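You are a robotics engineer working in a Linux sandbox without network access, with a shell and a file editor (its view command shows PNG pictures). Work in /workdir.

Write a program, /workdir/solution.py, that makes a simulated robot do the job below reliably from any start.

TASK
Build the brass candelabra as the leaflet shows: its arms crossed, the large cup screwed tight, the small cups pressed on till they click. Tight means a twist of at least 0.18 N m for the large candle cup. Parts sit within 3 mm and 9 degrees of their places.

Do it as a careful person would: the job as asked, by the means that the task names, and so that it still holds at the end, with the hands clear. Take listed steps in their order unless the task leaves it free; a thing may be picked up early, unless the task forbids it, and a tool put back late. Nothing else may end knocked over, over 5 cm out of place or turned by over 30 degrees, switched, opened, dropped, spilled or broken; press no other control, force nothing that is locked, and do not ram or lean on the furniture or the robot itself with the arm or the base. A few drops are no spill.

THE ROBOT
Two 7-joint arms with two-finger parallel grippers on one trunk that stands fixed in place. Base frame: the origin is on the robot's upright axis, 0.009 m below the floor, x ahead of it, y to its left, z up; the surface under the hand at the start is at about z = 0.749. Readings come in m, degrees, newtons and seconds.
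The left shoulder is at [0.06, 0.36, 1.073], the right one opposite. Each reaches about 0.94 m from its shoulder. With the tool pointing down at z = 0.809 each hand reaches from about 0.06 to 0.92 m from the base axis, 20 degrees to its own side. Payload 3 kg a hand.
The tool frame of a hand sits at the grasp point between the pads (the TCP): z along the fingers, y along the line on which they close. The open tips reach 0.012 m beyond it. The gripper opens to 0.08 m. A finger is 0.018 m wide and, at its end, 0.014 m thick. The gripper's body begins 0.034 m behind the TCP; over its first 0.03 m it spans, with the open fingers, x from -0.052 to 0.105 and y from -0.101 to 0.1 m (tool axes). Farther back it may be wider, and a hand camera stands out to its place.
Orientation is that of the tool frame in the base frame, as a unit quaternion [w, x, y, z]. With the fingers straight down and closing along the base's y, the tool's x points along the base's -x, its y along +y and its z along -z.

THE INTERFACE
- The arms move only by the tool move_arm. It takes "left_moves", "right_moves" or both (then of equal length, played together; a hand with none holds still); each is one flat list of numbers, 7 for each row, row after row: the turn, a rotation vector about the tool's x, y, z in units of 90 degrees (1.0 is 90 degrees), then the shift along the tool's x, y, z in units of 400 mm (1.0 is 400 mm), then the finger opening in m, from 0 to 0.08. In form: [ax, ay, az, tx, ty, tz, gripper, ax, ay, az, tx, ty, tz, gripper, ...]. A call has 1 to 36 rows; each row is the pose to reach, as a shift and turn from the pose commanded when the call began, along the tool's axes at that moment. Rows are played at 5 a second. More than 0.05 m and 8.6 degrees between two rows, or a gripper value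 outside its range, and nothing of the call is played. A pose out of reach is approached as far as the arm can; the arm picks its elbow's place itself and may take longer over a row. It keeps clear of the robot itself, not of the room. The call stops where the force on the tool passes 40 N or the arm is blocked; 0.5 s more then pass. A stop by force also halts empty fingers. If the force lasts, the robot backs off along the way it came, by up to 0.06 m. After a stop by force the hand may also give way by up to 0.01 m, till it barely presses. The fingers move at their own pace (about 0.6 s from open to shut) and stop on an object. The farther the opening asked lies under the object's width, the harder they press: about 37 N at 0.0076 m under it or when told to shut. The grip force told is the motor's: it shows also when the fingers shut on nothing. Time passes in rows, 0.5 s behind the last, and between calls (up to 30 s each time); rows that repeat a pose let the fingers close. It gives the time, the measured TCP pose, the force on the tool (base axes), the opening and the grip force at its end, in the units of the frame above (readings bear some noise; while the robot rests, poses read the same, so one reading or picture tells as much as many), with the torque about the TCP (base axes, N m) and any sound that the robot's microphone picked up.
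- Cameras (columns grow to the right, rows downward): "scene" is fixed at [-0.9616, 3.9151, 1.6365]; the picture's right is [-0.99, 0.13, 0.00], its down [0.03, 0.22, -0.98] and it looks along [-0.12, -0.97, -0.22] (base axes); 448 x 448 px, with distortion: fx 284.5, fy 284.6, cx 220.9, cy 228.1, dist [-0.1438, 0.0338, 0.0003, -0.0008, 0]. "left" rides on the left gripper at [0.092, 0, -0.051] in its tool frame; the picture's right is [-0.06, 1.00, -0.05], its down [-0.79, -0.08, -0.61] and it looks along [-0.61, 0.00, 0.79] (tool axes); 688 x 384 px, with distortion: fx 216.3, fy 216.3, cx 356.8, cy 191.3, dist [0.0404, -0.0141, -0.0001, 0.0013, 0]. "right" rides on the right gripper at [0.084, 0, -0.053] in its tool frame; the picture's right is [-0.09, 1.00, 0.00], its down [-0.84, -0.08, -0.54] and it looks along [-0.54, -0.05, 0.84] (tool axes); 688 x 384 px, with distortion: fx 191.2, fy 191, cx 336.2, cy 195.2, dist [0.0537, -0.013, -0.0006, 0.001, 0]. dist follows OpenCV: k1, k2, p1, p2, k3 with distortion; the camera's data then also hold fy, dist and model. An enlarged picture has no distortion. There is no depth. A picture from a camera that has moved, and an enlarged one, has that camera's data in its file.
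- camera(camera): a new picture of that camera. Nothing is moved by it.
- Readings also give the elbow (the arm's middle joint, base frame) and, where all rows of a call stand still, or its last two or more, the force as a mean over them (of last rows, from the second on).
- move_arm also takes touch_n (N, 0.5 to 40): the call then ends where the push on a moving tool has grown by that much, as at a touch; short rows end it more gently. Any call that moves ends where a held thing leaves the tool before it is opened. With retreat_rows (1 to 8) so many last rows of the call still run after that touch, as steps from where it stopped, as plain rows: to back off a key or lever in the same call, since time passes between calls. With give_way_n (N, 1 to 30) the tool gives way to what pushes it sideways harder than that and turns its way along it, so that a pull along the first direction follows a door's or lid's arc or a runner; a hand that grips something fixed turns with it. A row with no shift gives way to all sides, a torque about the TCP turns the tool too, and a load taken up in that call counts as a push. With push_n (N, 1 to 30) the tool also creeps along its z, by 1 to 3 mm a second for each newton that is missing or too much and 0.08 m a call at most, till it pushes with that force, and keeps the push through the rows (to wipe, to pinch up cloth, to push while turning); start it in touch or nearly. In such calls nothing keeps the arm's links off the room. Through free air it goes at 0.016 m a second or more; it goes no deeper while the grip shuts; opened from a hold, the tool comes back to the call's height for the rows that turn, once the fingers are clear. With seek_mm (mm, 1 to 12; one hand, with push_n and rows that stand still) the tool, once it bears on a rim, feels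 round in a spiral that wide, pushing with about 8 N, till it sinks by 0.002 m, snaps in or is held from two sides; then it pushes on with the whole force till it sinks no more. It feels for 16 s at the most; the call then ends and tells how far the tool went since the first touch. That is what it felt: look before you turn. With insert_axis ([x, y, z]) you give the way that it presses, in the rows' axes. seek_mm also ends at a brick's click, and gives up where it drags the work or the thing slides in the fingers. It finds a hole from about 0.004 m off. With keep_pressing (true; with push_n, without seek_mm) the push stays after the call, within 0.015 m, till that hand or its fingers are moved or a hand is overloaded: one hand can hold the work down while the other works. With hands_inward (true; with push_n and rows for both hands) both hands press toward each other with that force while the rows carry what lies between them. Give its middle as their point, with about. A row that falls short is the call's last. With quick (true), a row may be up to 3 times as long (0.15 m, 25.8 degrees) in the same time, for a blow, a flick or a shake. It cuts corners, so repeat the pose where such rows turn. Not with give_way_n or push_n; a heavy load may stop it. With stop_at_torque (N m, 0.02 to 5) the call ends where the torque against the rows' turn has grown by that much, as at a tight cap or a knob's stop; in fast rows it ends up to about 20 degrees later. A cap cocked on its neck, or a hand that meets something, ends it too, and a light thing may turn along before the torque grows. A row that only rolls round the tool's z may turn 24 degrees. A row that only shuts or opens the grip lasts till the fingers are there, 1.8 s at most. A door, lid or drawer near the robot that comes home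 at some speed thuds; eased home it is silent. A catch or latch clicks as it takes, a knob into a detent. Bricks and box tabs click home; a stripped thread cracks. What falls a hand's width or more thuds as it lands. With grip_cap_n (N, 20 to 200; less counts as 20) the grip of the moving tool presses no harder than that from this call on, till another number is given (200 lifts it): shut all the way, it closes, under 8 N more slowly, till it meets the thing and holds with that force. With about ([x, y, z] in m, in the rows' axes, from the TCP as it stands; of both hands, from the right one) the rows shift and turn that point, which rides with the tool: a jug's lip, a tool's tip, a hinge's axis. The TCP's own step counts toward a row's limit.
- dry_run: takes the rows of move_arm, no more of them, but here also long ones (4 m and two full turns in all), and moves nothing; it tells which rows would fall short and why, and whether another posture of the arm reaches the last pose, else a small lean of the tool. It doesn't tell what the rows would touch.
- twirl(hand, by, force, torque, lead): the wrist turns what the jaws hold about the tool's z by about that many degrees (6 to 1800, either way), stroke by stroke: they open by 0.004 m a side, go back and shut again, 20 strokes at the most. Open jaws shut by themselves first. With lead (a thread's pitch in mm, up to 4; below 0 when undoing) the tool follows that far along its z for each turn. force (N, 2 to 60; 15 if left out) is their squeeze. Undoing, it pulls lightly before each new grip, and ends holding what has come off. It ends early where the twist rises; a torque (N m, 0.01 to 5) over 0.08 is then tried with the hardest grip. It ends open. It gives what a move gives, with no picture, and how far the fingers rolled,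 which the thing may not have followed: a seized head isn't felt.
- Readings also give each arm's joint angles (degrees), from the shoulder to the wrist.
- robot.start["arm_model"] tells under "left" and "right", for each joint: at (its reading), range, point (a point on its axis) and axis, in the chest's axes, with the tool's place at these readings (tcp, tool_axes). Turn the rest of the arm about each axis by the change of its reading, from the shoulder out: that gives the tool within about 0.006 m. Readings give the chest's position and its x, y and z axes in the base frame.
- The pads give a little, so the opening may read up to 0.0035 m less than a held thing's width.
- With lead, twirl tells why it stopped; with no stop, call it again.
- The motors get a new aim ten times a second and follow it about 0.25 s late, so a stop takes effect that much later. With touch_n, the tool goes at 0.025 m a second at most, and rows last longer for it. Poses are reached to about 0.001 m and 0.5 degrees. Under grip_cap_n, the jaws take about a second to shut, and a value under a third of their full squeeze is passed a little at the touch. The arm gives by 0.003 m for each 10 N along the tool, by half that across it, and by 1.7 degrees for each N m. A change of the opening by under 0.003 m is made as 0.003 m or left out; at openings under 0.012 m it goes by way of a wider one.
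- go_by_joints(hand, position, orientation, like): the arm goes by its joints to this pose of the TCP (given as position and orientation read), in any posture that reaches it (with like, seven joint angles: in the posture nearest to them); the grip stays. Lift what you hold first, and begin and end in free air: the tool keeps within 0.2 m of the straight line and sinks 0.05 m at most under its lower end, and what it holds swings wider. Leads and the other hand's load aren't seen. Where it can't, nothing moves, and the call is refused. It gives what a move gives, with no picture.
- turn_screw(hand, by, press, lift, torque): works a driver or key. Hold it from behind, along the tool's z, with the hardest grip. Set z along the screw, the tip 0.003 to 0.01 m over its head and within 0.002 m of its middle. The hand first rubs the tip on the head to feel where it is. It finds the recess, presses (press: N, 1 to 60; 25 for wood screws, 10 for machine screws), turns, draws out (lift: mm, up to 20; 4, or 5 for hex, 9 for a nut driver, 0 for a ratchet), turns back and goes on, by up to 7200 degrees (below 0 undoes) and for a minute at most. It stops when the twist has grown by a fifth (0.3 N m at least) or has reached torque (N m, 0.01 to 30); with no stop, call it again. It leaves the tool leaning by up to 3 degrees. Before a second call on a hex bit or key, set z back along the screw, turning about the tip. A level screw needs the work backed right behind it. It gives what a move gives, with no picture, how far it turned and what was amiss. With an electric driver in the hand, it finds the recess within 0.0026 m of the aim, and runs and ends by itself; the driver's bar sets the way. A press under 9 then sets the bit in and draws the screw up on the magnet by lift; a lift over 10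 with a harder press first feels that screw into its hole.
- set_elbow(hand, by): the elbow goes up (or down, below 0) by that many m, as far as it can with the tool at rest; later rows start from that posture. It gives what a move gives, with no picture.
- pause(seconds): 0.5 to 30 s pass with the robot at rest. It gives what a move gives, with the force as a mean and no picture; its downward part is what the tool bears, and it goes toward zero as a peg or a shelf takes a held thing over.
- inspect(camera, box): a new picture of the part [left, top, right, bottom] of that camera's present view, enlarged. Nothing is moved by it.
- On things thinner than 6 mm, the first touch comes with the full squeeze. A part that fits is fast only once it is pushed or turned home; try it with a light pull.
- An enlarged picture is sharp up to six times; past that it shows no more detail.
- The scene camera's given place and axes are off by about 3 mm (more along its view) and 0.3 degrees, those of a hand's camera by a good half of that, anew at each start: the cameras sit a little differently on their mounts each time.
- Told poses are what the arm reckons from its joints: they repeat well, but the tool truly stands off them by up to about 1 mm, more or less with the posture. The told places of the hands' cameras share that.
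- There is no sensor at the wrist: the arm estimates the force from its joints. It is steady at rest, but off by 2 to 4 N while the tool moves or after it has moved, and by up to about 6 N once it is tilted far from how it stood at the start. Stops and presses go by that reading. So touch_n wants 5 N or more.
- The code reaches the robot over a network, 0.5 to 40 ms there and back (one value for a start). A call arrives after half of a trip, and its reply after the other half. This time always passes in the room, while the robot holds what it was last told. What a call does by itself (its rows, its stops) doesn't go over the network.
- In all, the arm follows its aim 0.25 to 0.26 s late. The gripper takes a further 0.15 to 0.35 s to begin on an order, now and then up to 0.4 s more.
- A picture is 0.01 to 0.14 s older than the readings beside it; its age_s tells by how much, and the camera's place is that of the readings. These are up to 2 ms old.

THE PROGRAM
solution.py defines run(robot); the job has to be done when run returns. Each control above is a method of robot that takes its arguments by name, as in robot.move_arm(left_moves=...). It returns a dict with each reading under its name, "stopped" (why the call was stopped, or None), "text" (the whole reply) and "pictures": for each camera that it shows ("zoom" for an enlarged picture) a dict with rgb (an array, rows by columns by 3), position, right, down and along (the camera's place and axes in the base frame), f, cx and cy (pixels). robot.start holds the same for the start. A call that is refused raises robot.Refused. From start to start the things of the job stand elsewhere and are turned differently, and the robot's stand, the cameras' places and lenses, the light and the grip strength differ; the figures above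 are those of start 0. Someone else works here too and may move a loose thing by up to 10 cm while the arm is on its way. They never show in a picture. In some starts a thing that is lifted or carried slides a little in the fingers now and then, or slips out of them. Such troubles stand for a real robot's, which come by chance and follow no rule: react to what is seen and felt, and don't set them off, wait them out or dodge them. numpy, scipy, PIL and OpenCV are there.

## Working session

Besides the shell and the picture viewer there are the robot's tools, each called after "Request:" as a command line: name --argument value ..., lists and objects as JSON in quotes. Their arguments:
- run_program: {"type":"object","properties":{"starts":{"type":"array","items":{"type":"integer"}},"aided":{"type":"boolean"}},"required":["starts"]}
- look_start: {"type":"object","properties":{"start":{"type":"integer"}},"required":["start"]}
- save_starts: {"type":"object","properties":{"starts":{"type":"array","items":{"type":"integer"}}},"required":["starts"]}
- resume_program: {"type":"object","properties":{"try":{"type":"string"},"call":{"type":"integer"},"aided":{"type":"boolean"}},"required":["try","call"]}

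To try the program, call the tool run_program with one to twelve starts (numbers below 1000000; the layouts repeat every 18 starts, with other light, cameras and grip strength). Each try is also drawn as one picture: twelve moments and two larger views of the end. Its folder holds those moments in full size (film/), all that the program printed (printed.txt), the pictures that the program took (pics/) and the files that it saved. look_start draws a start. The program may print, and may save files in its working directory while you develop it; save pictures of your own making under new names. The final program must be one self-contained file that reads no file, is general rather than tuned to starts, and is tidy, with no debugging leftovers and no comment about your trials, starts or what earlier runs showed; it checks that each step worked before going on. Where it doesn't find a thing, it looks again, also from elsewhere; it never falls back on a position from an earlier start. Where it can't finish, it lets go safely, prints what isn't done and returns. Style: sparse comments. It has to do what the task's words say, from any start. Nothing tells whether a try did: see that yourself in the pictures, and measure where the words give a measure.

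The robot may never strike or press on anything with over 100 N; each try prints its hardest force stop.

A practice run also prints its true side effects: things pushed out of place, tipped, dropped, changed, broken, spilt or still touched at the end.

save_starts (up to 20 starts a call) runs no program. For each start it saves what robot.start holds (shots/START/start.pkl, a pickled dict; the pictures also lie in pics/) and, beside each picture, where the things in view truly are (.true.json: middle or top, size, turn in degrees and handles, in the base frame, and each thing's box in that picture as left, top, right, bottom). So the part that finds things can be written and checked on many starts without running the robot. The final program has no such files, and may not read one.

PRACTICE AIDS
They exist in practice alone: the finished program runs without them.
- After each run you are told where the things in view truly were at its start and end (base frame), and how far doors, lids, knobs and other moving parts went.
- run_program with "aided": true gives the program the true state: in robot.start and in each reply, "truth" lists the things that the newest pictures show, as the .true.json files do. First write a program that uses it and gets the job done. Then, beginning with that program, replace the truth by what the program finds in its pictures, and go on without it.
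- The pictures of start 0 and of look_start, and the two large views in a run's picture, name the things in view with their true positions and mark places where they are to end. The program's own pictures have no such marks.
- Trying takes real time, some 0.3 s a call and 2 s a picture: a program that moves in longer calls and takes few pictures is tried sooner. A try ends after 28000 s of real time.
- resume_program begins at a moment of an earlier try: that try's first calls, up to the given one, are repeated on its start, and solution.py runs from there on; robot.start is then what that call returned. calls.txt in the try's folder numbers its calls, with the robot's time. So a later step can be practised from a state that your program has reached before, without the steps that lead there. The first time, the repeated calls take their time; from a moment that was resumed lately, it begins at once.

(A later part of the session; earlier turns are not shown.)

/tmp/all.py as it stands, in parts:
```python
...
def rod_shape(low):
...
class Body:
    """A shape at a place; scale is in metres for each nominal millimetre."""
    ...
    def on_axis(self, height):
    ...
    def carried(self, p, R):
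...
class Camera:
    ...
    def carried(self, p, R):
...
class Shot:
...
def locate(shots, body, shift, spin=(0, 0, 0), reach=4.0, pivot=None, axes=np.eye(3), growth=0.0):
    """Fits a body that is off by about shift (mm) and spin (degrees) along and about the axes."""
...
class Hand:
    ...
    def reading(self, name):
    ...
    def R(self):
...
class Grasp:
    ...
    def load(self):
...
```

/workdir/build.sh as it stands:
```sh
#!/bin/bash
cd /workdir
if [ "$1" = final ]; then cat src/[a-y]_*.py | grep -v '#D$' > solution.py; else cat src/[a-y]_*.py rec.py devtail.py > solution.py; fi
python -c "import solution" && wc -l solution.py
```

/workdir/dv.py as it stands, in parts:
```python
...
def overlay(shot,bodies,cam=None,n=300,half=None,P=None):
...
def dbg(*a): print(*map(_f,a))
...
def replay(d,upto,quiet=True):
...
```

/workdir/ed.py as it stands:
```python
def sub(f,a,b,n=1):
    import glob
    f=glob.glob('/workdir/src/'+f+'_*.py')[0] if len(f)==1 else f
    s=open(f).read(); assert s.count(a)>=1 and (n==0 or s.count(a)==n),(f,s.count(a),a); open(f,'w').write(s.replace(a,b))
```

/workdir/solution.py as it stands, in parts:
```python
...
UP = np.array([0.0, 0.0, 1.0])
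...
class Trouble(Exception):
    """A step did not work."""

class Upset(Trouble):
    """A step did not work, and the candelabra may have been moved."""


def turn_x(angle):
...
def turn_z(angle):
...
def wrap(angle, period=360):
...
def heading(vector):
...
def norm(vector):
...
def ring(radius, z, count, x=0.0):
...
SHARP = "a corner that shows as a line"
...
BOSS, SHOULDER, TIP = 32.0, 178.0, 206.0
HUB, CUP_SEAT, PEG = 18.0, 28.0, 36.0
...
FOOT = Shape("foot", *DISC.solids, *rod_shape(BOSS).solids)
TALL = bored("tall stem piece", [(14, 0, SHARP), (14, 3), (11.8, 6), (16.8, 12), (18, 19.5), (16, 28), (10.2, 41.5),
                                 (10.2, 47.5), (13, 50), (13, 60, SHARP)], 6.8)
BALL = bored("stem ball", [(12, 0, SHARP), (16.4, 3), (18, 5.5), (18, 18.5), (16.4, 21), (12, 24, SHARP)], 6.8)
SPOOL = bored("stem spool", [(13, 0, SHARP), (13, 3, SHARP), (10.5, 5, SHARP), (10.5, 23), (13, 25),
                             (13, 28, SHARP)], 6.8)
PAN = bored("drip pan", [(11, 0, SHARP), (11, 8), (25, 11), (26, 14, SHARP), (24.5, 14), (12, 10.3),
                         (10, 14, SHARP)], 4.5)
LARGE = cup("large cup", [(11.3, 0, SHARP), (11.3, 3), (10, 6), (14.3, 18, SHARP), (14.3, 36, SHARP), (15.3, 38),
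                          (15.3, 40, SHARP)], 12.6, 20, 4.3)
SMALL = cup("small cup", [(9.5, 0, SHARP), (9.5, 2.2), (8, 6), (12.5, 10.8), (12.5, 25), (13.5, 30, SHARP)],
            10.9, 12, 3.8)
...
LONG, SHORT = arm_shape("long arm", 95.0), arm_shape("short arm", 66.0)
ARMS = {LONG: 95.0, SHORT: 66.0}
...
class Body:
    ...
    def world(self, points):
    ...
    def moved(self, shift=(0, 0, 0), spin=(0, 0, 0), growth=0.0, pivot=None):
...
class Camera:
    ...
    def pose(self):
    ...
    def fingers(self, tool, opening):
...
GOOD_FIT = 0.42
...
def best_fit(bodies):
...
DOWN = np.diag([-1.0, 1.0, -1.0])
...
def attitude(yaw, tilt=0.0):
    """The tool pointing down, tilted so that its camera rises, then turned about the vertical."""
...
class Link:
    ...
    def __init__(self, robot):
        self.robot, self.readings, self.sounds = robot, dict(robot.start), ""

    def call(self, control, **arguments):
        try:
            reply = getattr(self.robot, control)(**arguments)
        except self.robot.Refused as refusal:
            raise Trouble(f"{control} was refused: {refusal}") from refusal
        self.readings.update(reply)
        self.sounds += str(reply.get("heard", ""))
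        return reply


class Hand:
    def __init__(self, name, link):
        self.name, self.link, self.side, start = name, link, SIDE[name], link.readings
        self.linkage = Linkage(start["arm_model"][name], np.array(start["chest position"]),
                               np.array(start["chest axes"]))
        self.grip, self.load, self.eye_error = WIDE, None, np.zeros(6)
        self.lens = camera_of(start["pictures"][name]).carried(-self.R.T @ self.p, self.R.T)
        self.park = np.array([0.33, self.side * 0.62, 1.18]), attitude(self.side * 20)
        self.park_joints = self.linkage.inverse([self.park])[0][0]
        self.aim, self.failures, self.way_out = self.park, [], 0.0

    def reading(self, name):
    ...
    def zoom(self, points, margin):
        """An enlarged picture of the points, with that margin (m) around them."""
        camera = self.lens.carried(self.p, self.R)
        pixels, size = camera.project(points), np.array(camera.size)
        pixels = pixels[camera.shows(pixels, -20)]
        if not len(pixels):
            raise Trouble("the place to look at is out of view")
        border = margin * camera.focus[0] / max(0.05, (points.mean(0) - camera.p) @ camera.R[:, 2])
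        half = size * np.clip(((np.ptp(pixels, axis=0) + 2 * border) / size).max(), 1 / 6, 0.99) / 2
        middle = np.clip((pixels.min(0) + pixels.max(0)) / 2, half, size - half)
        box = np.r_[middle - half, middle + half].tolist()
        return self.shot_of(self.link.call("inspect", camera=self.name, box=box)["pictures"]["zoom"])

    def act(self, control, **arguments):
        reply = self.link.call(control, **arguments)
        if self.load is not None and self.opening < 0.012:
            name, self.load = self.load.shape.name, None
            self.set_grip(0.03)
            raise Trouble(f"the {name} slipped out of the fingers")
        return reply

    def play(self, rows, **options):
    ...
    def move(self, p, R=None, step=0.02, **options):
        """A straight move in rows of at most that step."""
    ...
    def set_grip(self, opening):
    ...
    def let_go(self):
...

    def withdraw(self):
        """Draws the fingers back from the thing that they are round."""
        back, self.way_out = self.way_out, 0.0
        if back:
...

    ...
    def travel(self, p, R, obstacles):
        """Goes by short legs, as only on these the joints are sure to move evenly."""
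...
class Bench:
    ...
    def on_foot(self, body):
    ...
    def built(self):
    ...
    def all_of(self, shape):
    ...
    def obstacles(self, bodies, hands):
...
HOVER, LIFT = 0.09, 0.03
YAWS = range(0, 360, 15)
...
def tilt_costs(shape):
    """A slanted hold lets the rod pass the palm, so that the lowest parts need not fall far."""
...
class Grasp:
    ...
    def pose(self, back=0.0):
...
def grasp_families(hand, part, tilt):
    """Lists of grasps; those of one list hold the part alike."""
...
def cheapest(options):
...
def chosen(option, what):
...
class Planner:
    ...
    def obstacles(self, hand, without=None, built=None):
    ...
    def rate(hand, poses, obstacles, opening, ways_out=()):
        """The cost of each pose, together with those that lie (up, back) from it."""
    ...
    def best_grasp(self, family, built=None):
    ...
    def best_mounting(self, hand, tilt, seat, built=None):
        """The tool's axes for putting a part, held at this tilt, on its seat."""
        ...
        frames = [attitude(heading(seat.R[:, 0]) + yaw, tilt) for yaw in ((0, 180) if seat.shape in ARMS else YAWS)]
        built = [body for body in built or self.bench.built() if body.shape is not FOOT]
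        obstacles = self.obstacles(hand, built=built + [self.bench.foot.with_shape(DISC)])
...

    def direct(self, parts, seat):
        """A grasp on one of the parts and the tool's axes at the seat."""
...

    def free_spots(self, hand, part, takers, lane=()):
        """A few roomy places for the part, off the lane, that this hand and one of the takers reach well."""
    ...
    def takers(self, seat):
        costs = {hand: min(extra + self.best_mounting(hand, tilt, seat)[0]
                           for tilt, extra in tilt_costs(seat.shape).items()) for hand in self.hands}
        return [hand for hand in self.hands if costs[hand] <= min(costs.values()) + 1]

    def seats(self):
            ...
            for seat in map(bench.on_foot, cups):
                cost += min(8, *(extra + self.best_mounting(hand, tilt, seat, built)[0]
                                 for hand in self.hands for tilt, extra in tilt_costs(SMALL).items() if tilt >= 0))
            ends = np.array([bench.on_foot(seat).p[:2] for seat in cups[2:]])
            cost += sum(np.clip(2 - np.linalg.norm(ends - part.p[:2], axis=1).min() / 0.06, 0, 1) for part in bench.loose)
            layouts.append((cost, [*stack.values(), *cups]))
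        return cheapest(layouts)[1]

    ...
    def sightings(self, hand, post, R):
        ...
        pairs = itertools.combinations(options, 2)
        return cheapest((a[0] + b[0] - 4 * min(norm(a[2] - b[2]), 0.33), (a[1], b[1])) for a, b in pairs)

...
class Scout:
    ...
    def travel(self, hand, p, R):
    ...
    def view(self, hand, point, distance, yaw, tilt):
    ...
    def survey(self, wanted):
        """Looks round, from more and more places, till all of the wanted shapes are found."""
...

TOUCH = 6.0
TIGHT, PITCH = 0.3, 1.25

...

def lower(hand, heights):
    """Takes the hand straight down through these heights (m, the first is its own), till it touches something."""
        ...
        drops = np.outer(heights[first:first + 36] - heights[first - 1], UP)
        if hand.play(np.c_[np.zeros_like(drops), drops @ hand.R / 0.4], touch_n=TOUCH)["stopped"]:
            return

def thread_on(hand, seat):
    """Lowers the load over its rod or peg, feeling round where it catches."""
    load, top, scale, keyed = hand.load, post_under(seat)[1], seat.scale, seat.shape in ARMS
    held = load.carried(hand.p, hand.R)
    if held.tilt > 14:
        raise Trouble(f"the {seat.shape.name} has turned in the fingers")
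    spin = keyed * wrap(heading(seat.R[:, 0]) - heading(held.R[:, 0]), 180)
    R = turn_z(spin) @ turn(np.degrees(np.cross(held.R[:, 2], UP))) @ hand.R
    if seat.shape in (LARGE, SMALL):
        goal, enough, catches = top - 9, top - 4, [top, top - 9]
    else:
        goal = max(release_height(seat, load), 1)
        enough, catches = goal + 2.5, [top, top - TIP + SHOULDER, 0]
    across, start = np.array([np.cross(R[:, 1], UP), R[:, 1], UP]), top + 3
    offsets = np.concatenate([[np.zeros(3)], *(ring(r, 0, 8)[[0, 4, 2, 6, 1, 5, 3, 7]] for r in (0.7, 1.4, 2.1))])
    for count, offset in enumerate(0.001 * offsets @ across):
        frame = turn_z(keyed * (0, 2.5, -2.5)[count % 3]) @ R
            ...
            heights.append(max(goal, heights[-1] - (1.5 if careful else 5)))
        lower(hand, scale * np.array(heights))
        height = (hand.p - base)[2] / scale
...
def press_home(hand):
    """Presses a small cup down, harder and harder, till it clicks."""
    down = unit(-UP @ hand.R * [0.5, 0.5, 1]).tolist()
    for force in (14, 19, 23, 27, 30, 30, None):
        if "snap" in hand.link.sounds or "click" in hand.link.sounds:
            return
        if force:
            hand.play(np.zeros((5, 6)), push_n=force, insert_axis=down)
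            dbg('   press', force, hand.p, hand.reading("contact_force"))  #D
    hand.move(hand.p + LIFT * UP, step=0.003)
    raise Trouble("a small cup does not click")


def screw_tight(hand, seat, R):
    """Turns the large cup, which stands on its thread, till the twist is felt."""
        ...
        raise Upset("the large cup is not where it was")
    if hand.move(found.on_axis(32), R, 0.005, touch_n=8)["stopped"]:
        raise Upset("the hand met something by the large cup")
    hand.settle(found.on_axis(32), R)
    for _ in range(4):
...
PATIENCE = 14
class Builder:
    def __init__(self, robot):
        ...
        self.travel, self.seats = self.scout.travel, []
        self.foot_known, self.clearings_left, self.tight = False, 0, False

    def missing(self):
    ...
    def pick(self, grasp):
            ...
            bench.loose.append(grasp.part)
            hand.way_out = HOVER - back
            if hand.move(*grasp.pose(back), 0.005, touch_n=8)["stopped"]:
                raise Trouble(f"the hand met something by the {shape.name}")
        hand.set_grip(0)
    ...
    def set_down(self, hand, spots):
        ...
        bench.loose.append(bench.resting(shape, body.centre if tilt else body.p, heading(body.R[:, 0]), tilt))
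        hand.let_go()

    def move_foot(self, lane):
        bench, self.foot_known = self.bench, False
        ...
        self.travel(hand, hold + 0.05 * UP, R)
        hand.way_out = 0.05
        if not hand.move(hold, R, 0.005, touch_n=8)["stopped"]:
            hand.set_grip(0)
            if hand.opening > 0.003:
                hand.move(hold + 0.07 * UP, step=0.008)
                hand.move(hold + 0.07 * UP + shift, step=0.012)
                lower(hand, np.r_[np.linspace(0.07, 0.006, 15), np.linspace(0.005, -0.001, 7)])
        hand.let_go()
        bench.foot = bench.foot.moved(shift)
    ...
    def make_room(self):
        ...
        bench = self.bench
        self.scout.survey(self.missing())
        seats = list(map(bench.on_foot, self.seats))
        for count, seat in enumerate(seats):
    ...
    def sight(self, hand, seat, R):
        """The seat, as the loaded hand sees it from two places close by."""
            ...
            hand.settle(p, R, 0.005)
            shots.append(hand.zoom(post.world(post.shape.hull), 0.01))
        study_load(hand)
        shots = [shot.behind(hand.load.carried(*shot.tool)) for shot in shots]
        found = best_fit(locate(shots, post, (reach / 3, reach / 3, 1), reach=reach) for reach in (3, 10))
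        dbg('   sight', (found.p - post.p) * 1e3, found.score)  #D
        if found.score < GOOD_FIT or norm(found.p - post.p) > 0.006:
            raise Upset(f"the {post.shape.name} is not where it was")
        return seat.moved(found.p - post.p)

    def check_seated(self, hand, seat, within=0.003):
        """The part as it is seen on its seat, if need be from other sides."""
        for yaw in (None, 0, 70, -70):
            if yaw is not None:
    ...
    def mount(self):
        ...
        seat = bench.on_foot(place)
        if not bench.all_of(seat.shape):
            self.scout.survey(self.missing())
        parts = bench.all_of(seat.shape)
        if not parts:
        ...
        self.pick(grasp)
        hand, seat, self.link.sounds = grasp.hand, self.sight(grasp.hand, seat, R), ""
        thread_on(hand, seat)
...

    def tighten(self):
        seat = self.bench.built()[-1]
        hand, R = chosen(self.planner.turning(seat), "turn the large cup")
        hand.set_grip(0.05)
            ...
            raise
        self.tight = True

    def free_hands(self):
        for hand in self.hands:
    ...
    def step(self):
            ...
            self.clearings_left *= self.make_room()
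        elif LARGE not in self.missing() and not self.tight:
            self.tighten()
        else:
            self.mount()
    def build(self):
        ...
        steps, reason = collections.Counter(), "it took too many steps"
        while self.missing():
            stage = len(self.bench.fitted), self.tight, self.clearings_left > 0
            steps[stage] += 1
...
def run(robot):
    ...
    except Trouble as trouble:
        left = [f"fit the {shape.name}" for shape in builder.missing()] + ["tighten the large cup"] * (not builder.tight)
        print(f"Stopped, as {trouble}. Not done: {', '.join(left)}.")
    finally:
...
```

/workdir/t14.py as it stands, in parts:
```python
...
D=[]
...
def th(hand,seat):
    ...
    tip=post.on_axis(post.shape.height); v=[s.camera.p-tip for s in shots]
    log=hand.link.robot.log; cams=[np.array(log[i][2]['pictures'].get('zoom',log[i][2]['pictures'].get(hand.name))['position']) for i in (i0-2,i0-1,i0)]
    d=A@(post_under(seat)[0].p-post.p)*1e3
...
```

```bash
cd /workdir && python - <<'E'
from ed import sub
sub('t14.py',"cams=[np.array(log[i][2]['pictures'].get('zoom',log[i][2]['pictures'].get(hand.name))['position']) for i in (i0-2,i0-1,i0)]","cams=[hand.lens.carried(*shots[1].tool).p]+[np.array(log[i][2]['pictures']['zoom']['position']) for i in (i0-1,i0)]; D.append((run,hand.name,seat.shape.name,[(s.image.astype(np.float16),s.camera,s.hidden,s.grain,s.tool) for s in shots],(post.shape.name,seat.shape.name,post.p,post.R,post.scale),A,hand.p+R@hand.load.p,A@hand.reading('contact_force')))")
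open('t14.py','a').write("pickle.dump(D,open('/tmp/sight_%s.pkl'%sys.argv[1][5:],'wb'))\n")
E
(python t14.py runs/015_start7 runs/014_start12 > /tmp/o1 &  python t14.py runs/015_start15 runs/015_start2 > /tmp/o2; wait); cat /tmp/o1 /tmp/o2
```

```text
015_start7   left  tall stem err [-0.8 -0.6] F [-1. -3.] sight [1.1 0.1 0.7] daz 175 del   0 creep 0.2 0.0
015_start7   left  stem ball err [0.9 0.5] F [-2. -5.] sight [-0.   0.6 -0.8] daz 176 del  12 creep 0.2 0.1
015_start7   left  long arm  err [1.1 0.1] F [ 3. -2.] sight [-0.6  0.1 -2.2] daz -32 del  -2 creep 0.3 0.0
015_start7   left  stem spoo err [ 0.8 -0.5] F [-1. -1.] sight [-0.8  0.2 -2.6] daz -30 del   6 creep 0.1 0.1
015_start7   left  short arm err [ 0.4 -0.2] F [-1. -2.] sight [ 0.1  0.7 -1. ] daz -45 del  -2 creep 0.4 0.0
015_start7   right drip pan  err [ 0.3 -0. ] F [-1. -1.] sight [-0.7  0.1 -0.5] daz  27 del -10 creep 0.3 0.1
015_start7   left  large cup err [ 1.6 -0.3] F [ 1. -1.] sight [ 0.2  0.3 -1.7] daz -30 del   7 creep 0.1 0.0
015_start7   left  small cup err [-0.   0.1] F [ 1. -1.] sight [ 3.9  2.7 -1.7] daz -34 del  -0 creep 0.3 0.0
015_start7   right small cup err [0.4 0.1] F [-1. -1.] sight [ 1.3 -0.9  0.2] daz -27 del   6 creep 0.5 0.0
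015_start7   left  small cup err [0.1 0.3] F [-2. -0.] sight [ 0.7  2.4 -1.9] daz -32 del   3 creep 0.4 0.1
015_start7   right small cup err [-0.  -0.2] F [-2. -1.] sight [-1.3  5.5 -1. ] daz  32 del  -2 creep 0.4 0.0
014_start12  left  tall stem err [-0.1 -0.3] F [-1.  2.] sight [ 0.4 -0.4  0.8] daz -178 del  -1 creep 0.3 0.1
014_start12  left  stem ball err [-0.  -0.2] F [-1.  0.] sight [ 0.2 -0.   0.9] daz 153 del  13 creep 0.5 0.1
014_start12  left  long arm  err [-0.3  0. ] F [2. 1.] sight [-0.9  0.2 -0.6] daz  33 del  -2 creep 0.3 0.1
014_start12  left  stem spoo err [0.7 0.5] F [-0. -0.] sight [-0.5 -0.1 -0.6] daz -30 del   3 creep 0.5 0.1
014_start12  right short arm err [-0.5  0.1] F [-0.  1.] sight [ 0.7 -0.1  1.3] daz  26 del  -5 creep 0.5 0.0
014_start12  left  drip pan  err [-0.2  0.1] F [-1.  1.] sight [ 0.1 -0.1 -0.3] daz -32 del  -1 creep 0.2 0.0
014_start12  left  large cup err [ 1.  -0.1] F [3. 2.] sight [-0.4 -0.  -0.5] daz -30 del   3 creep 0.5 0.4
014_start12  left  small cup err [-0.6 -0.4] F [1. 3.] sight [-0.9 -0.7 -1.2] daz -31 del  -0 creep 0.3 0.1
014_start12  right small cup err [-0.1  0.1] F [-0.  1.] sight [0.3 0.1 1.3] daz  31 del  -6 creep 0.1 0.1
014_start12  left  small cup err [-0.9 -0.2] F [-2. -2.] sight [ 0.2  0.8 -0.4] daz -33 del  -1 creep 0.4 0.1
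014_start12  right small cup err [-0.2 -0.2] F [ 1. -0.] sight [0.7 0.3 1.1] daz  29 del  -3 creep 0.3 0.1
015_start15  left  tall stem err [1.  0.1] F [-0. -4.] sight [-0.1  0.6 -1. ] daz 154 del   8 creep 0.6 0.3
015_start15  left  stem ball err [ 1.  -0.2] F [-0. -3.] sight [ 0.8  0.4 -1. ] daz -165 del   6 creep 0.8 0.2
015_start15  left  long arm  err [0.7 0.4] F [-2.  0.] sight [-0.4  0.7 -2.2] daz -30 del   4 creep 0.2 0.2
015_start15  right stem spoo err [-0.5 -0.7] F [ 1. -1.] sight [ 0.2 -0.1  0. ] daz  28 del  -8 creep 0.5 0.2
015_start15  right short arm err [-0.1 -0. ] F [-0. -1.] sight [ 0.   0.7 -0.6] daz -47 del   1 creep 0.4 0.1
015_start15  left  drip pan  err [ 0.  -0.1] F [ 1. -1.] sight [-0.4  0.8 -1.6] daz -33 del   8 creep 0.6 0.1
015_start15  left  large cup err [1.2 0.1] F [ 3. -3.] sight [ 0.6  0.4 -1.2] daz -30 del   5 creep 0.6 0.0
015_start15  right small cup err [0.5 0.6] F [-1. -1.] sight [-1.2  1.6 -0.7] daz  32 del  -3 creep 0.3 0.1
015_start15  right small cup err [ 0.6 -0.2] F [-0. -1.] sight [-0.  -2.  -0.4] daz  32 del  -4 creep 0.6 0.0
015_start15  left  small cup err [-0.2  0.2] F [-1.  0.] sight [ 1.6  2.2 -0.9] daz -31 del   4 creep 0.1 0.1
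015_start15  right small cup err [ 0.2 -0.6] F [ 2. -1.] sight [-0.2  0.3 -0.6] daz  28 del  -7 creep 0.5 0.2
015_start2   right tall stem err [ 0.2 -0.3] F [ 0. -0.] sight [-0.8 -0.4 -0.7] daz -156 del  -2 creep 0.4 0.1
015_start2   left  stem ball err [0.1 0.1] F [ 0. -2.] sight [-0.7  0.5 -0.7] daz  60 del  -0 creep 0.4 0.1
015_start2   left  long arm  err [0.9 0. ] F [-1. -2.] sight [-1.   0.5 -0.9] daz  28 del  -7 creep 0.4 0.1
015_start2   left  stem spoo err [ 0.2 -0.4] F [ 2. -2.] sight [-0.6  0.1  0.6] daz -31 del   5 creep 0.2 0.0
015_start2   right short arm err [-0.4 -0.1] F [ 2. -1.] sight [ 0.6 -0.3 -0.9] daz  46 del   2 creep 0.3 0.1
015_start2   left  drip pan  err [0.  0.2] F [ 0. -1.] sight [-1.   0.1 -0.6] daz -22 del   9 creep 0.5 0.2
015_start2   right large cup err [ 1.1 -0.3] F [ 0. -1.] sight [-1.3 -0.5 -1.6] daz  31 del  -7 creep 0.3 0.0
015_start2   left  small cup err [-0.2 -0.1] F [ 1. -1.] sight [-3.1 -4.9 -0.7] daz -30 del   8 creep 0.4 0.1
015_start2   left  small cup err [-0.2 -0. ] F [ 2. -1.] sight [ 2.7  4.4 -0.3] daz -28 del   9 creep 0.3 0.1
015_start2   right small cup err [-0.1 -0.1] F [-1. -1.] sight [-1.6 -2.6 -1.3] daz -35 del   5 creep 0.6 0.1
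015_start2   left  small cup err [-0.5  0.2] F [ 1. -1.] sight [ 1.  -3.  -0.5] daz -31 del  -2 creep 0.6 0.0
```

```bash
cd /workdir && cat > t15.py <<'E'
import sys,re,glob,numpy as np,collections
num=lambda s:[float(x) for x in re.findall(r'-?\d+\.?\d*(?:e-?\d+)?',s)]
A=collections.defaultdict(list)
for d in [g for a in sys.argv[1:] for g in glob.glob(f'runs/{a}*')]:
    for l in open(d+'/dbg.txt'):
        w=l.split()
        if len(w)<4: continue
        if w[2]=='pick': name=' '.join(w[3:5]); up=num(l.split(']')[1])[0]<10; n=0
        if w[2]=='fit' and up:
            n+=1; r=num(l)[2:]
            if r[3]>.5: A[name,'fit%d'%n].append(r[4])
        if w[2]=='sight': sz=num(l)[4]; A[name,'sight'].append(sz)
        if w[2]=='cup': name='tight'; sz=0
        if w[2]=='seen': A[name,'seen'].append(num(l)[4]+sz)
for n in sorted({k[0] for k in A}): print('%-12s'%n,' '.join('%s %5.2f±%.2f'%(k,np.mean(A[n,k]),np.std(A[n,k])) for k in('fit1','fit2','sight','seen') if A[n,k]))
E
python t15.py 014 015; python - <<'E'
from dv import *
import dv
S=[]
old=dv.study_load
def sl(hand):
    z=hand.zoom
    def zz(*a): S.append([z(*a)]); return S[-1][0]
    hand.zoom=zz; old(hand); del hand.zoom
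    S[-1].append(hand.load.carried(hand.p,hand.R))
dv.study_load=sl
replay('runs/015_start15',281)
s,b=S[-1]; ims=[overlay(s,[b],n=600,half=0.024)]
D=pickle.load(open('/tmp/sight_015_start15.pkl','rb'))
for d in D:
    if d[2]=='large cup':
        shots=[]
        for im,cam,hid,g,tool in d[3]:
            sh=Shot.__new__(Shot); sh.image=im.astype(np.float32); sh.camera=cam; sh.hidden=hid; sh.grain=g; shots.append(sh)
        post=locate(shots,Body(rod_shape(194.0),*d[4][2:]),(1,1,1),reach=3)
        ims.append(np.vstack([overlay(sh,[post],n=300,half=0.01,P=post.on_axis(200)) for sh in shots]))
cv2.imwrite('v/a.png',np.hstack(ims))
E
```

```text
drip pan     fit1 -0.49±0.54 fit2 -0.47±0.80 sight -0.81±0.82 seen -0.86±0.64
large cup    fit1  1.23±0.66 fit2  0.27±0.80 sight -0.52±0.76 seen  1.73±0.81
long arm     fit1 -0.48±0.86 fit2 -0.37±1.04 sight -0.67±0.92 seen -0.88±0.93
short arm    fit1 -0.70±0.77 fit2 -0.70±0.97 sight -0.52±0.76 seen -1.00±0.73
small cup    fit1 -0.47±0.78 fit2 -0.58±0.95 sight -0.47±0.79 seen -0.59±0.74
stem ball    fit1 -0.60±0.72 fit2 -0.47±0.88 sight -0.52±0.83 seen -0.90±0.62
stem spool   fit1 -0.28±0.82 fit2 -0.46±1.10 sight -0.51±1.09 seen -0.48±0.59
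tall stem    fit1  0.09±0.79 fit2 -0.17±1.03 sight -0.12±0.67 seen  0.07±0.81
tight        seen  0.32±0.76
```

View /workdir/v/a.png

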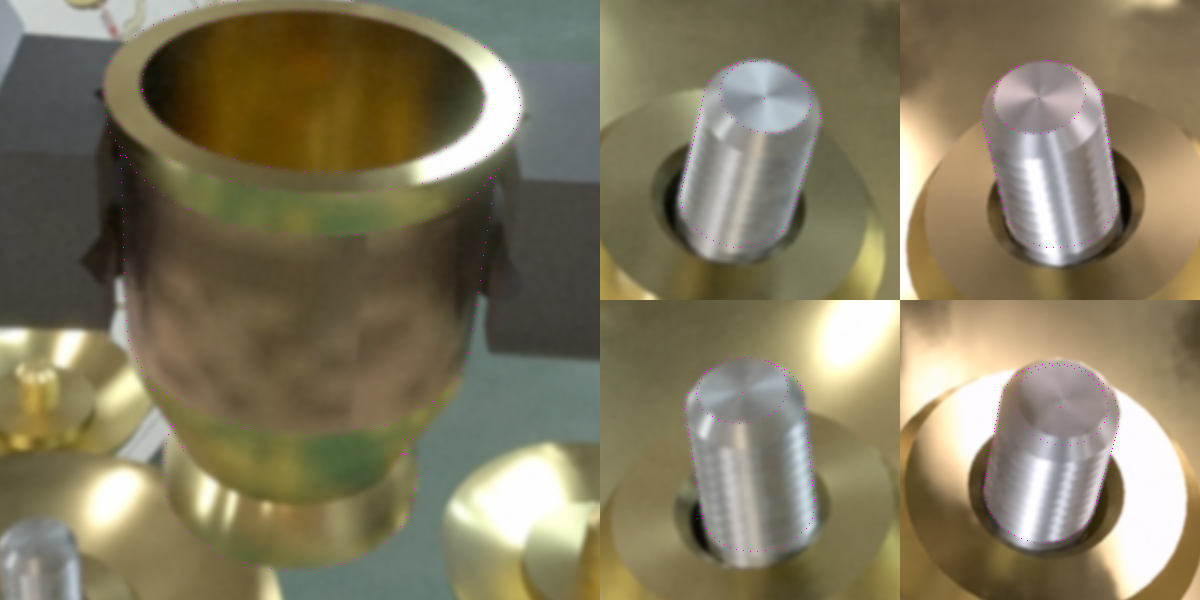

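```bash
cd /workdir && python - <<'E'
from ed import sub
sub('a','''[(11.3, 0, SHARP), (11.3, 3), (10, 6), (14.3, 18, SHARP), (14.3, 36, SHARP), (15.3, 38),
                          (15.3, 40, SHARP)], 12.6, 20, 4.3)''','''[(11.5, 0, SHARP), (11.5, 3), (10.1, 6), (14.5, 18, SHARP), (14.5, 36, SHARP), (15.5, 38),
                          (15.5, 40, SHARP)], 12.75, 20, 4.3)''')
sub('c','''        self.aim, self.failures, self.way_out = self.park, [], 0.0
''','''        self.aim, self.failures, self.way_out, self.at_rest = self.park, [], 0.0, True
''')
sub('c','''        camera = self.lens.carried(self.p, self.R)
        pixels, size''','''        if not self.at_rest:
            self.act("pause", seconds=0.5)
        camera = self.lens.carried(self.p, self.R)
        pixels, size''')
sub('c','''        if self.load is not None and self.opening < 0.012:
            name, self.load = self.load.shape.name, None
            self.set_grip(0.03)
            raise Trouble(f"the {name} slipped out of the fingers")''','''        self.at_rest = control == "pause"
        if self.load is not None and (self.opening < 0.012 or "left the tool" in str(reply["stopped"])):
            name, self.load, self.way_out = self.load.shape.name, None, 0.04
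            self.set_grip(max(0.03, self.opening + 0.012))
            raise Slip(f"the {name} slipped out of the fingers")''')
sub('a','''class Upset(Trouble):''','''class Slip(Trouble):
    """A part has left the fingers."""


class Upset(Trouble):''')
sub('e','4 * min(norm(a[2] - b[2]), 0.33)','4 * min(norm(a[2] - b[2]), 0.5)')
sub('g','''def lower(hand, heights):''','''def lower(hand, heights, touch=6):''')
sub('g','touch_n=TOUCH)','touch_n=touch)')
sub('g','TOUCH = 6.0\n','''# Sideways offsets (m) at which a hole is tried; the error is largest along the camera's view.
TRIALS = 0.0007 * np.array(sorted(itertools.product(range(-4, 5), range(-2, 3), [0]),
                                  key=lambda offset: np.hypot(offset[0], 1.7 * offset[1]))[:25])
''')
sub('g','''        enough, catches = goal + 2.5, [top, top - TIP + SHOULDER, 0]''','''        catches = [top, top - TIP + SHOULDER, 0]
        enough = max(goal + 2.5, catches[1] - 7)''')
sub('g','''    offsets = np.concatenate([[np.zeros(3)], *(ring(r, 0, 8)[[0, 4, 2, 6, 1, 5, 3, 7]] for r in (0.7, 1.4, 2.1))])
    for count, offset in enumerate(0.001 * offsets @ across):''','''    for count, offset in enumerate(TRIALS @ across):''')
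sub('g','lower(hand, scale * np.array(heights))','lower(hand, scale * np.array(heights), 9)')
sub('g','''            hand.way_out = HOVER - back
            if hand.move(*grasp.pose(back), 0.005, touch_n=8)["stopped"]:
                raise Trouble(f"the hand met something by the {shape.name}")''','''            hand.reach_in(*grasp.pose(back), HOVER - back)''')
sub('g','''    if hand.move(found.on_axis(32), R, 0.005, touch_n=8)["stopped"]:
        raise Upset("the hand met something by the large cup")
''','''    hand.reach_in(found.on_axis(32), R, 0.05)
''')
sub('g','''        hand.way_out = 0.05
        if not hand.move(hold, R, 0.005, touch_n=8)["stopped"]:
            hand.set_grip(0)
            if hand.opening > 0.003:
                hand.move(hold + 0.07 * UP, step=0.008)
                hand.move(hold + 0.07 * UP + shift, step=0.012)
                lower(hand, np.r_[np.linspace(0.07, 0.006, 15), np.linspace(0.005, -0.001, 7)])
''','''        hand.reach_in(hold, R, 0.05)
        hand.set_grip(0)
        for p in (hold + 0.07 * UP, hold + 0.07 * UP + shift):
            if hand.opening < 0.003 or hand.move(p, step=0.01)["stopped"]:
                break
        else:
            lower(hand, np.r_[np.linspace(0.07, 0.006, 15), np.linspace(0.005, -0.001, 7)])
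''')
sub('g','''        hand.let_go()
        bench.foot = bench.foot.moved(shift)
''','''        bench.foot = bench.foot.moved((hand.p - hold) * [1, 1, 0])
        hand.let_go()
''')
sub('g','''        hand.way_out = 0.05
        screw_tight''','''        screw_tight''')
sub('g','''            hand.way_out = 0.05
            hand.move(seat.on_axis(35), R, 0.005, touch_n=8)
''','''            hand.reach_in(seat.on_axis(35), R, 0.05)
''')
sub('c','''    def withdraw(self):''','''    def reach_in(self, p, R, way_out):
        """Brings the open fingers round a thing, from which they have to draw back that far."""
        self.way_out = way_out
        self.move(p, R, 0.005, touch_n=8)
        if norm(p - self.p) > 0.004:
            raise Trouble(f"the {self.name} hand met something")

    def withdraw(self):''')
sub('g','''        found = best_fit(locate(shots, post, (reach / 3, reach / 3, 1), reach=reach) for reach in (3, 10))
        dbg('   sight', (found.p - post.p) * 1e3, found.score)  #D
        if found.score < GOOD_FIT or norm(found.p - post.p) > 0.006:
            raise Upset(f"the {post.shape.name} is not where it was")
        return seat.moved(found.p - post.p)
''','''        axis = self.bench.foot.p
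        guesses = [post.moved(spin=spin * UP, pivot=axis) for spin in ((0, -6, 6) if seat.shape is SMALL else [0])]
        found = best_fit(locate(shots, guess, (reach / 3, reach / 3, 1), reach=reach)
                         for guess in guesses for reach in (3, 8))
        dbg('   sight', (found.p - post.p) * 1e3, found.score)  #D
        if found.score < GOOD_FIT or min(norm(found.p - guess.p) for guess in guesses) > 0.008:
            raise Upset(f"the {post.shape.name} is not where it was")
        return seat.moved(found.p - post.p)
''')
sub('g','''shots.append(hand.zoom(post.world(post.shape.hull), 0.01))''','''shots.append(hand.zoom(post.world(post.shape.hull), 0.012))''')
sub('g','''        if not bench.all_of(seat.shape):
            self.scout.survey(self.missing())
''','''        self.scout.survey(self.missing())
''')
sub('g','''        thread_on(hand, seat)
        if seat.shape is SMALL:
            press_home(hand)
        bench.fitted.append(place)
        hand.let_go()
        try:
            found = self.check_seated(hand, seat.moved(0.004 * UP * (seat.shape is LARGE)), 0.005)
        except Trouble:
            bench.fitted.pop()
            raise
        if seat.shape in ARMS:
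            spin = wrap(heading(found.R[:, 0]) - heading(seat.R[:, 0])) * UP
            level = place.on_axis(CUP_SEAT)[2]
            self.seats = [other.moved(spin=spin * np.isclose(other.p[2], level), pivot=place.p) for other in self.seats]
''','''        # A part that slips away now may well land in its place.
        with contextlib.suppress(Slip):
            thread_on(hand, seat)
            if seat.shape is SMALL:
                press_home(hand)
            hand.let_go()
        hand.withdraw()
        bench.fitted.append(place)
        try:
            found = self.check_seated(hand, seat.moved(0.004 * UP * (seat.shape is LARGE)), 0.005)
        except Trouble:
            bench.fitted.pop()
            raise
        bench.fitted[-1] = place.moved((found.p - bench.on_foot(place).p) * [1, 1, 0] @ bench.foot.R)
        self.fast = seat.shape is not LARGE and (seat.shape is not SMALL or self.link.clicked)
''')
sub('g','''    for force in (14, 19, 23, 27, 30, 30, None):
        if "snap" in hand.link.sounds or "click" in hand.link.sounds:
            return
        if force:
            hand.play(np.zeros((5, 6)), push_n=force, insert_axis=down)
            dbg('   press', force, hand.p, hand.reading("contact_force"))  #D
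    hand.move(hand.p + LIFT * UP, step=0.003)
    raise Trouble("a small cup does not click")
''','''    for force in (14, 19, 23, 27, 30, 30):
        if not hand.link.clicked:
            hand.play(np.zeros((5, 6)), push_n=force, insert_axis=down)
            dbg('   press', force, hand.p, hand.reading("contact_force"))  #D
''')
sub('g','''self.link.sounds = grasp.hand, self.sight(grasp.hand, seat, R), ""''','''self.link.clicked = grasp.hand, self.sight(grasp.hand, seat, R), False''')
sub('c','''self.sounds = robot, dict(robot.start), ""''','''self.clicked = robot, dict(robot.start), False''')
sub('c','''        self.sounds += str(reply.get("heard", ""))
''','''        self.clicked |= any(sound in str(reply.get("heard")) for sound in ("snap", "click"))
''')
sub('g','''    def tighten(self):
        seat = self.bench.built()[-1]
''','''    def press_again(self, seat):
        """Takes a new hold of a small cup that has not clicked, and presses it."""
        hand, tilt, R = chosen(cheapest(self.planner.mountings(seat)), "press the small cup")
        grasp = Grasp(hand, seat, heading(R[:, 1]) - 90 - heading(seat.R[:, 0]), tilt)
        hand.set_grip(grasp.opening)
        self.travel(hand, *grasp.pose(0.05))
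        grasp.part = seat.moved(self.check_seated(hand, seat, 0.006, sides=()).centre - seat.centre)
        hand.reach_in(*grasp.pose(), 0.05)
        hand.set_grip(0)
        press_home(hand)
        if not self.link.clicked:
            hand.move(hand.p - 0.002 * UP, step=0.0005)
        hand.let_go()
        if not self.link.clicked:
            raise Trouble("a small cup does not click")

    def tighten(self, seat):
''')
sub('g','''            raise
        self.tight = True
''','''            raise
''')
sub('g','''        elif LARGE not in self.missing() and not self.tight:
            self.tighten()
''','''        elif not self.fast:
            cup = self.bench.built()[-1]
            (self.tighten if cup.shape is LARGE else self.press_again)(cup)
            self.fast = True
''')
sub('g','self.foot_known, self.clearings_left, self.tight = False, 0, False','self.foot_known, self.clearings_left, self.fast = False, 0, True')
sub('g','while self.missing():','while self.missing() or not self.fast:')
sub('g','len(self.bench.fitted), self.tight,','len(self.bench.fitted), self.fast,')
sub('g','''        left = [f"fit the {shape.name}" for shape in builder.missing()] + ["tighten the large cup"] * (not builder.tight)
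''','''        left = [] if builder.fast else [f"fasten the {builder.bench.fitted[-1].shape.name}"]
        left += [f"fit the {shape.name}" for shape in builder.missing()]
''')
sub('g','def check_seated(self, hand, seat, within=0.003):','def check_seated(self, hand, seat, within=0.003, sides=(0, 70, -70)):')
sub('g','for yaw in (None, 0, 70, -70):','for yaw in (None, *sides):')
sub('e','''        costs = {hand: min(extra + self.best_mounting(hand, tilt, seat)[0]
                           for tilt, extra in tilt_costs(seat.shape).items()) for hand in self.hands}
        return [hand for hand in self.hands if costs[hand] <= min(costs.values()) + 1]
''','''        options = list(self.mountings(seat))
        return {hand for cost, (hand, _, _) in options if cost <= cheapest(options)[0] + 1}
''')
sub('e','''    def direct(self''','''    def mountings(self, seat, built=None):
        for (tilt, extra), hand in itertools.product(tilt_costs(seat.shape).items(), self.hands):
            cost, R = self.best_mounting(hand, tilt, seat, built)
            yield extra + cost, (hand, tilt, R)

    def direct(self''')
sub('e','if body.shape is not FOOT]','if body.shape is not FOOT and norm(body.p - seat.p) > 1e-6]')
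sub('e','''                cost += min(8, *(extra + self.best_mounting(hand, tilt, seat, built)[0]
                                 for hand in self.hands for tilt, extra in tilt_costs(SMALL).items() if tilt >= 0))
''','''                cost += min(8, cheapest(self.mountings(seat, built))[0])
''')
sub('e','''            ends = np.array([bench.on_foot(seat).p[:2] for seat in cups[2:]])
            cost += sum(np.clip(2 - np.linalg.norm(ends - part.p[:2], axis=1).min() / 0.06, 0, 1) for part in bench.loose)
''','')
E
cat > sab1.py <<'E'

# dev only: lay parts over before the build
_step=Builder.step; _todo=[TALL,BALL,SPOOL,SHORT,LONG,PAN]
def _sab(self):
    if self.foot_known and _todo:
        self.free_hands(); self.scout.survey(self.missing()); shape=_todo.pop(0); part=self.bench.all_of(shape)[0]; dbg('SABOTAGE',shape.name)
        opts=[]
        for hand in self.hands:
            for t in ((-30,) if shape not in ARMS else (0,10,-10,20,-20)):
                for fam in grasp_families(hand,part,t): opts.append(self.planner.best_grasp(fam))
        g=chosen(cheapest(opts),'sab'); hand=g.hand; spots=list(self.planner.free_spots(hand,part,[hand])); self.pick(g)
        ob=self.planner.obstacles(hand)
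        poses=[(s+(0.13 if shape in ARMS else 0.09 if shape is PAN else 0.05)*UP,turn_z(y)@(turn_x(60)@DOWN if shape in ARMS else attitude(0,85 if shape is PAN else 60))) for _,s in spots for y in YAWS]
        self.travel(hand,*chosen(cheapest(zip(self.planner.rate(hand,poses,ob,0.08),poses)),'sab'))
        hand.load=None; hand.set_grip(0.08); hand.way_out=0.06; hand.withdraw(); return
    _step(self)
Builder.step=_sab; PATIENCE=22
E
./build.sh; cat sab1.py >> solution.py; cp -r src bak/src_016
```

```text
1892 solution.py
```

Request:
run_program --starts '[8,11]' --aided true

```text
start 8: the program ran to its end; ended at 280 s after 197 calls; force stops 0; side effects: none; picture: runs/016_start8/film.png
truly, at the start (base frame, m): tall stem piece middle [0.42, 0.224, 0.762], turned 60.0 degrees; copper-banded stem ball middle [0.457, -0.234, 0.744], turned 80.0 degrees; long candelabra arm middle [0.596, -0.296, 0.75], turned 41.0 degrees; short stem spool middle [0.467, -0.132, 0.746], turned 109.0 degrees; short candelabra arm middle [0.606, 0.397, 0.75], turned -121.0 degrees; drip pan middle [0.671, 0.057, 0.739], turned -103.0 degrees; large candle cup middle [0.715, 0.209, 0.747], turned -68.0 degrees; small candle cup middle [0.316, -0.198, 0.747], turned 112.0 degrees; small candle cup middle [0.522, 0.208, 0.747], turned 9.0 degrees; small candle cup middle [0.452, 0.103, 0.747], turned -82.0 degrees; small candle cup middle [0.396, -0.089, 0.747], turned 99.0 degrees; candelabra foot middle [0.522, 0.002, 0.832], turned -143.0 degrees; candelabra leaflet middle [0.821, -0.239, 0.857], turned -105.0 degrees
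truly, at the end (base frame, m): tall stem piece middle [0.507, 0.472, 0.748], turned 14.0 degrees; copper-banded stem ball middle [0.513, -0.294, 0.749], turned 106.0 degrees; long candelabra arm middle [0.596, -0.296, 0.75], turned 41.0 degrees; short stem spool middle [0.73, 0.358, 0.744], turned -165.0 degrees; short candelabra arm middle [0.439, 0.345, 0.75], turned 91.0 degrees; drip pan middle [0.671, 0.057, 0.739], turned -103.0 degrees; large candle cup middle [0.715, 0.209, 0.747], turned -68.0 degrees; small candle cup middle [0.316, -0.198, 0.747], turned 112.0 degrees; small candle cup middle [0.522, 0.208, 0.747], turned 9.0 degrees; small candle cup middle [0.452, 0.103, 0.747], turned -82.0 degrees; small candle cup middle [0.396, -0.089, 0.747], turned 99.0 degrees
Stopped, as no arm can set the long arm down. Not done: fit the tall stem piece, fit the stem ball, fit the long arm, fit the stem spool, fit the short arm, fit the drip pan, fit the large cup, fit the small cup, fit the small cup, fit the small cup, fit the small cup.
['191 264 TROUBLE no arm can sab', '191 264 TROUBLE no arm can set the long arm down', '191 264 TROUBLE no arm can set the long arm down', '191 264 TROUBLE no arm can set the long arm down', '191 264 TROUBLE no arm can set the long arm down', '191 264 TROUBLE no arm can set the long arm down', '191 264 TROUBLE no arm can set the long arm down', '191 264 TROUBLE no arm can set the long arm down']

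start 11: the program ran to its end; ended at 572 s after 363 calls; force stops 0; side effects: ca long was dropped, not set down; picture: runs/016_start11/film.png
truly, at the start (base frame, m): tall stem piece middle [0.645, 0.101, 0.765], turned 57.0 degrees; copper-banded stem ball middle [0.431, -0.208, 0.747], turned 170.0 degrees; long candelabra arm middle [0.611, 0.257, 0.753], turned -69.0 degrees; short stem spool middle [0.489, 0.241, 0.749], turned 134.0 degrees; short candelabra arm middle [0.557, -0.26, 0.752], turned 93.0 degrees; drip pan middle [0.451, 0.086, 0.742], turned 48.0 degrees; large candle cup middle [0.4, -0.155, 0.749], turned 177.0 degrees; small candle cup middle [0.582, 0.078, 0.75], turned -41.0 degrees; small candle cup middle [0.749, -0.011, 0.75], turned 40.0 degrees; small candle cup middle [0.611, -0.374, 0.75], turned 4.0 degrees; small candle cup middle [0.625, -0.302, 0.75], turned -44.0 degrees; candelabra foot middle [0.644, -0.029, 0.839], turned -39.0 degrees; candelabra leaflet middle [0.882, -0.385, 0.866], turned -104.0 degrees
truly, at the end (base frame, m): tall stem piece middle [0.644, -0.03, 0.798], turned 28.0 degrees; copper-banded stem ball middle [0.644, -0.029, 0.84], turned 7.0 degrees; long candelabra arm middle [0.948, -0.01, 0.752], turned 80.0 degrees; short stem spool middle [0.594, -0.441, 0.747], turned -135.0 degrees; short candelabra arm middle [0.774, 0.29, 0.752], turned -168.0 degrees; drip pan middle [0.53, -0.246, 0.742], turned 6.0 degrees; large candle cup middle [0.4, -0.155, 0.749], turned 177.0 degrees; small candle cup middle [0.582, 0.078, 0.75], turned -41.0 degrees; small candle cup middle [0.749, -0.011, 0.75], turned 40.0 degrees; small candle cup middle [0.611, -0.374, 0.75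], turned 4.0 degrees; small candle cup middle [0.625, -0.302, 0.75], turned -44.0 degrees
Stopped, as no arm can get at the long arm. Not done: fit the long arm, fit the stem spool, fit the short arm, fit the drip pan, fit the large cup, fit the small cup, fit the small cup, fit the small cup, fit the small cup.
['231 317 TROUBLE no arm can get at the long arm', '231 317 TROUBLE no arm can get at the long arm', '231 317 TROUBLE no arm can get at the long arm', '231 317 TROUBLE no arm can get at the long arm', '231 317 TROUBLE no arm can get at the long arm', '231 317 TROUBLE no arm can get at the long arm', '231 317 TROUBLE no arm can get at the long arm', '231 317 TROUBLE no arm can get at the long arm']
```

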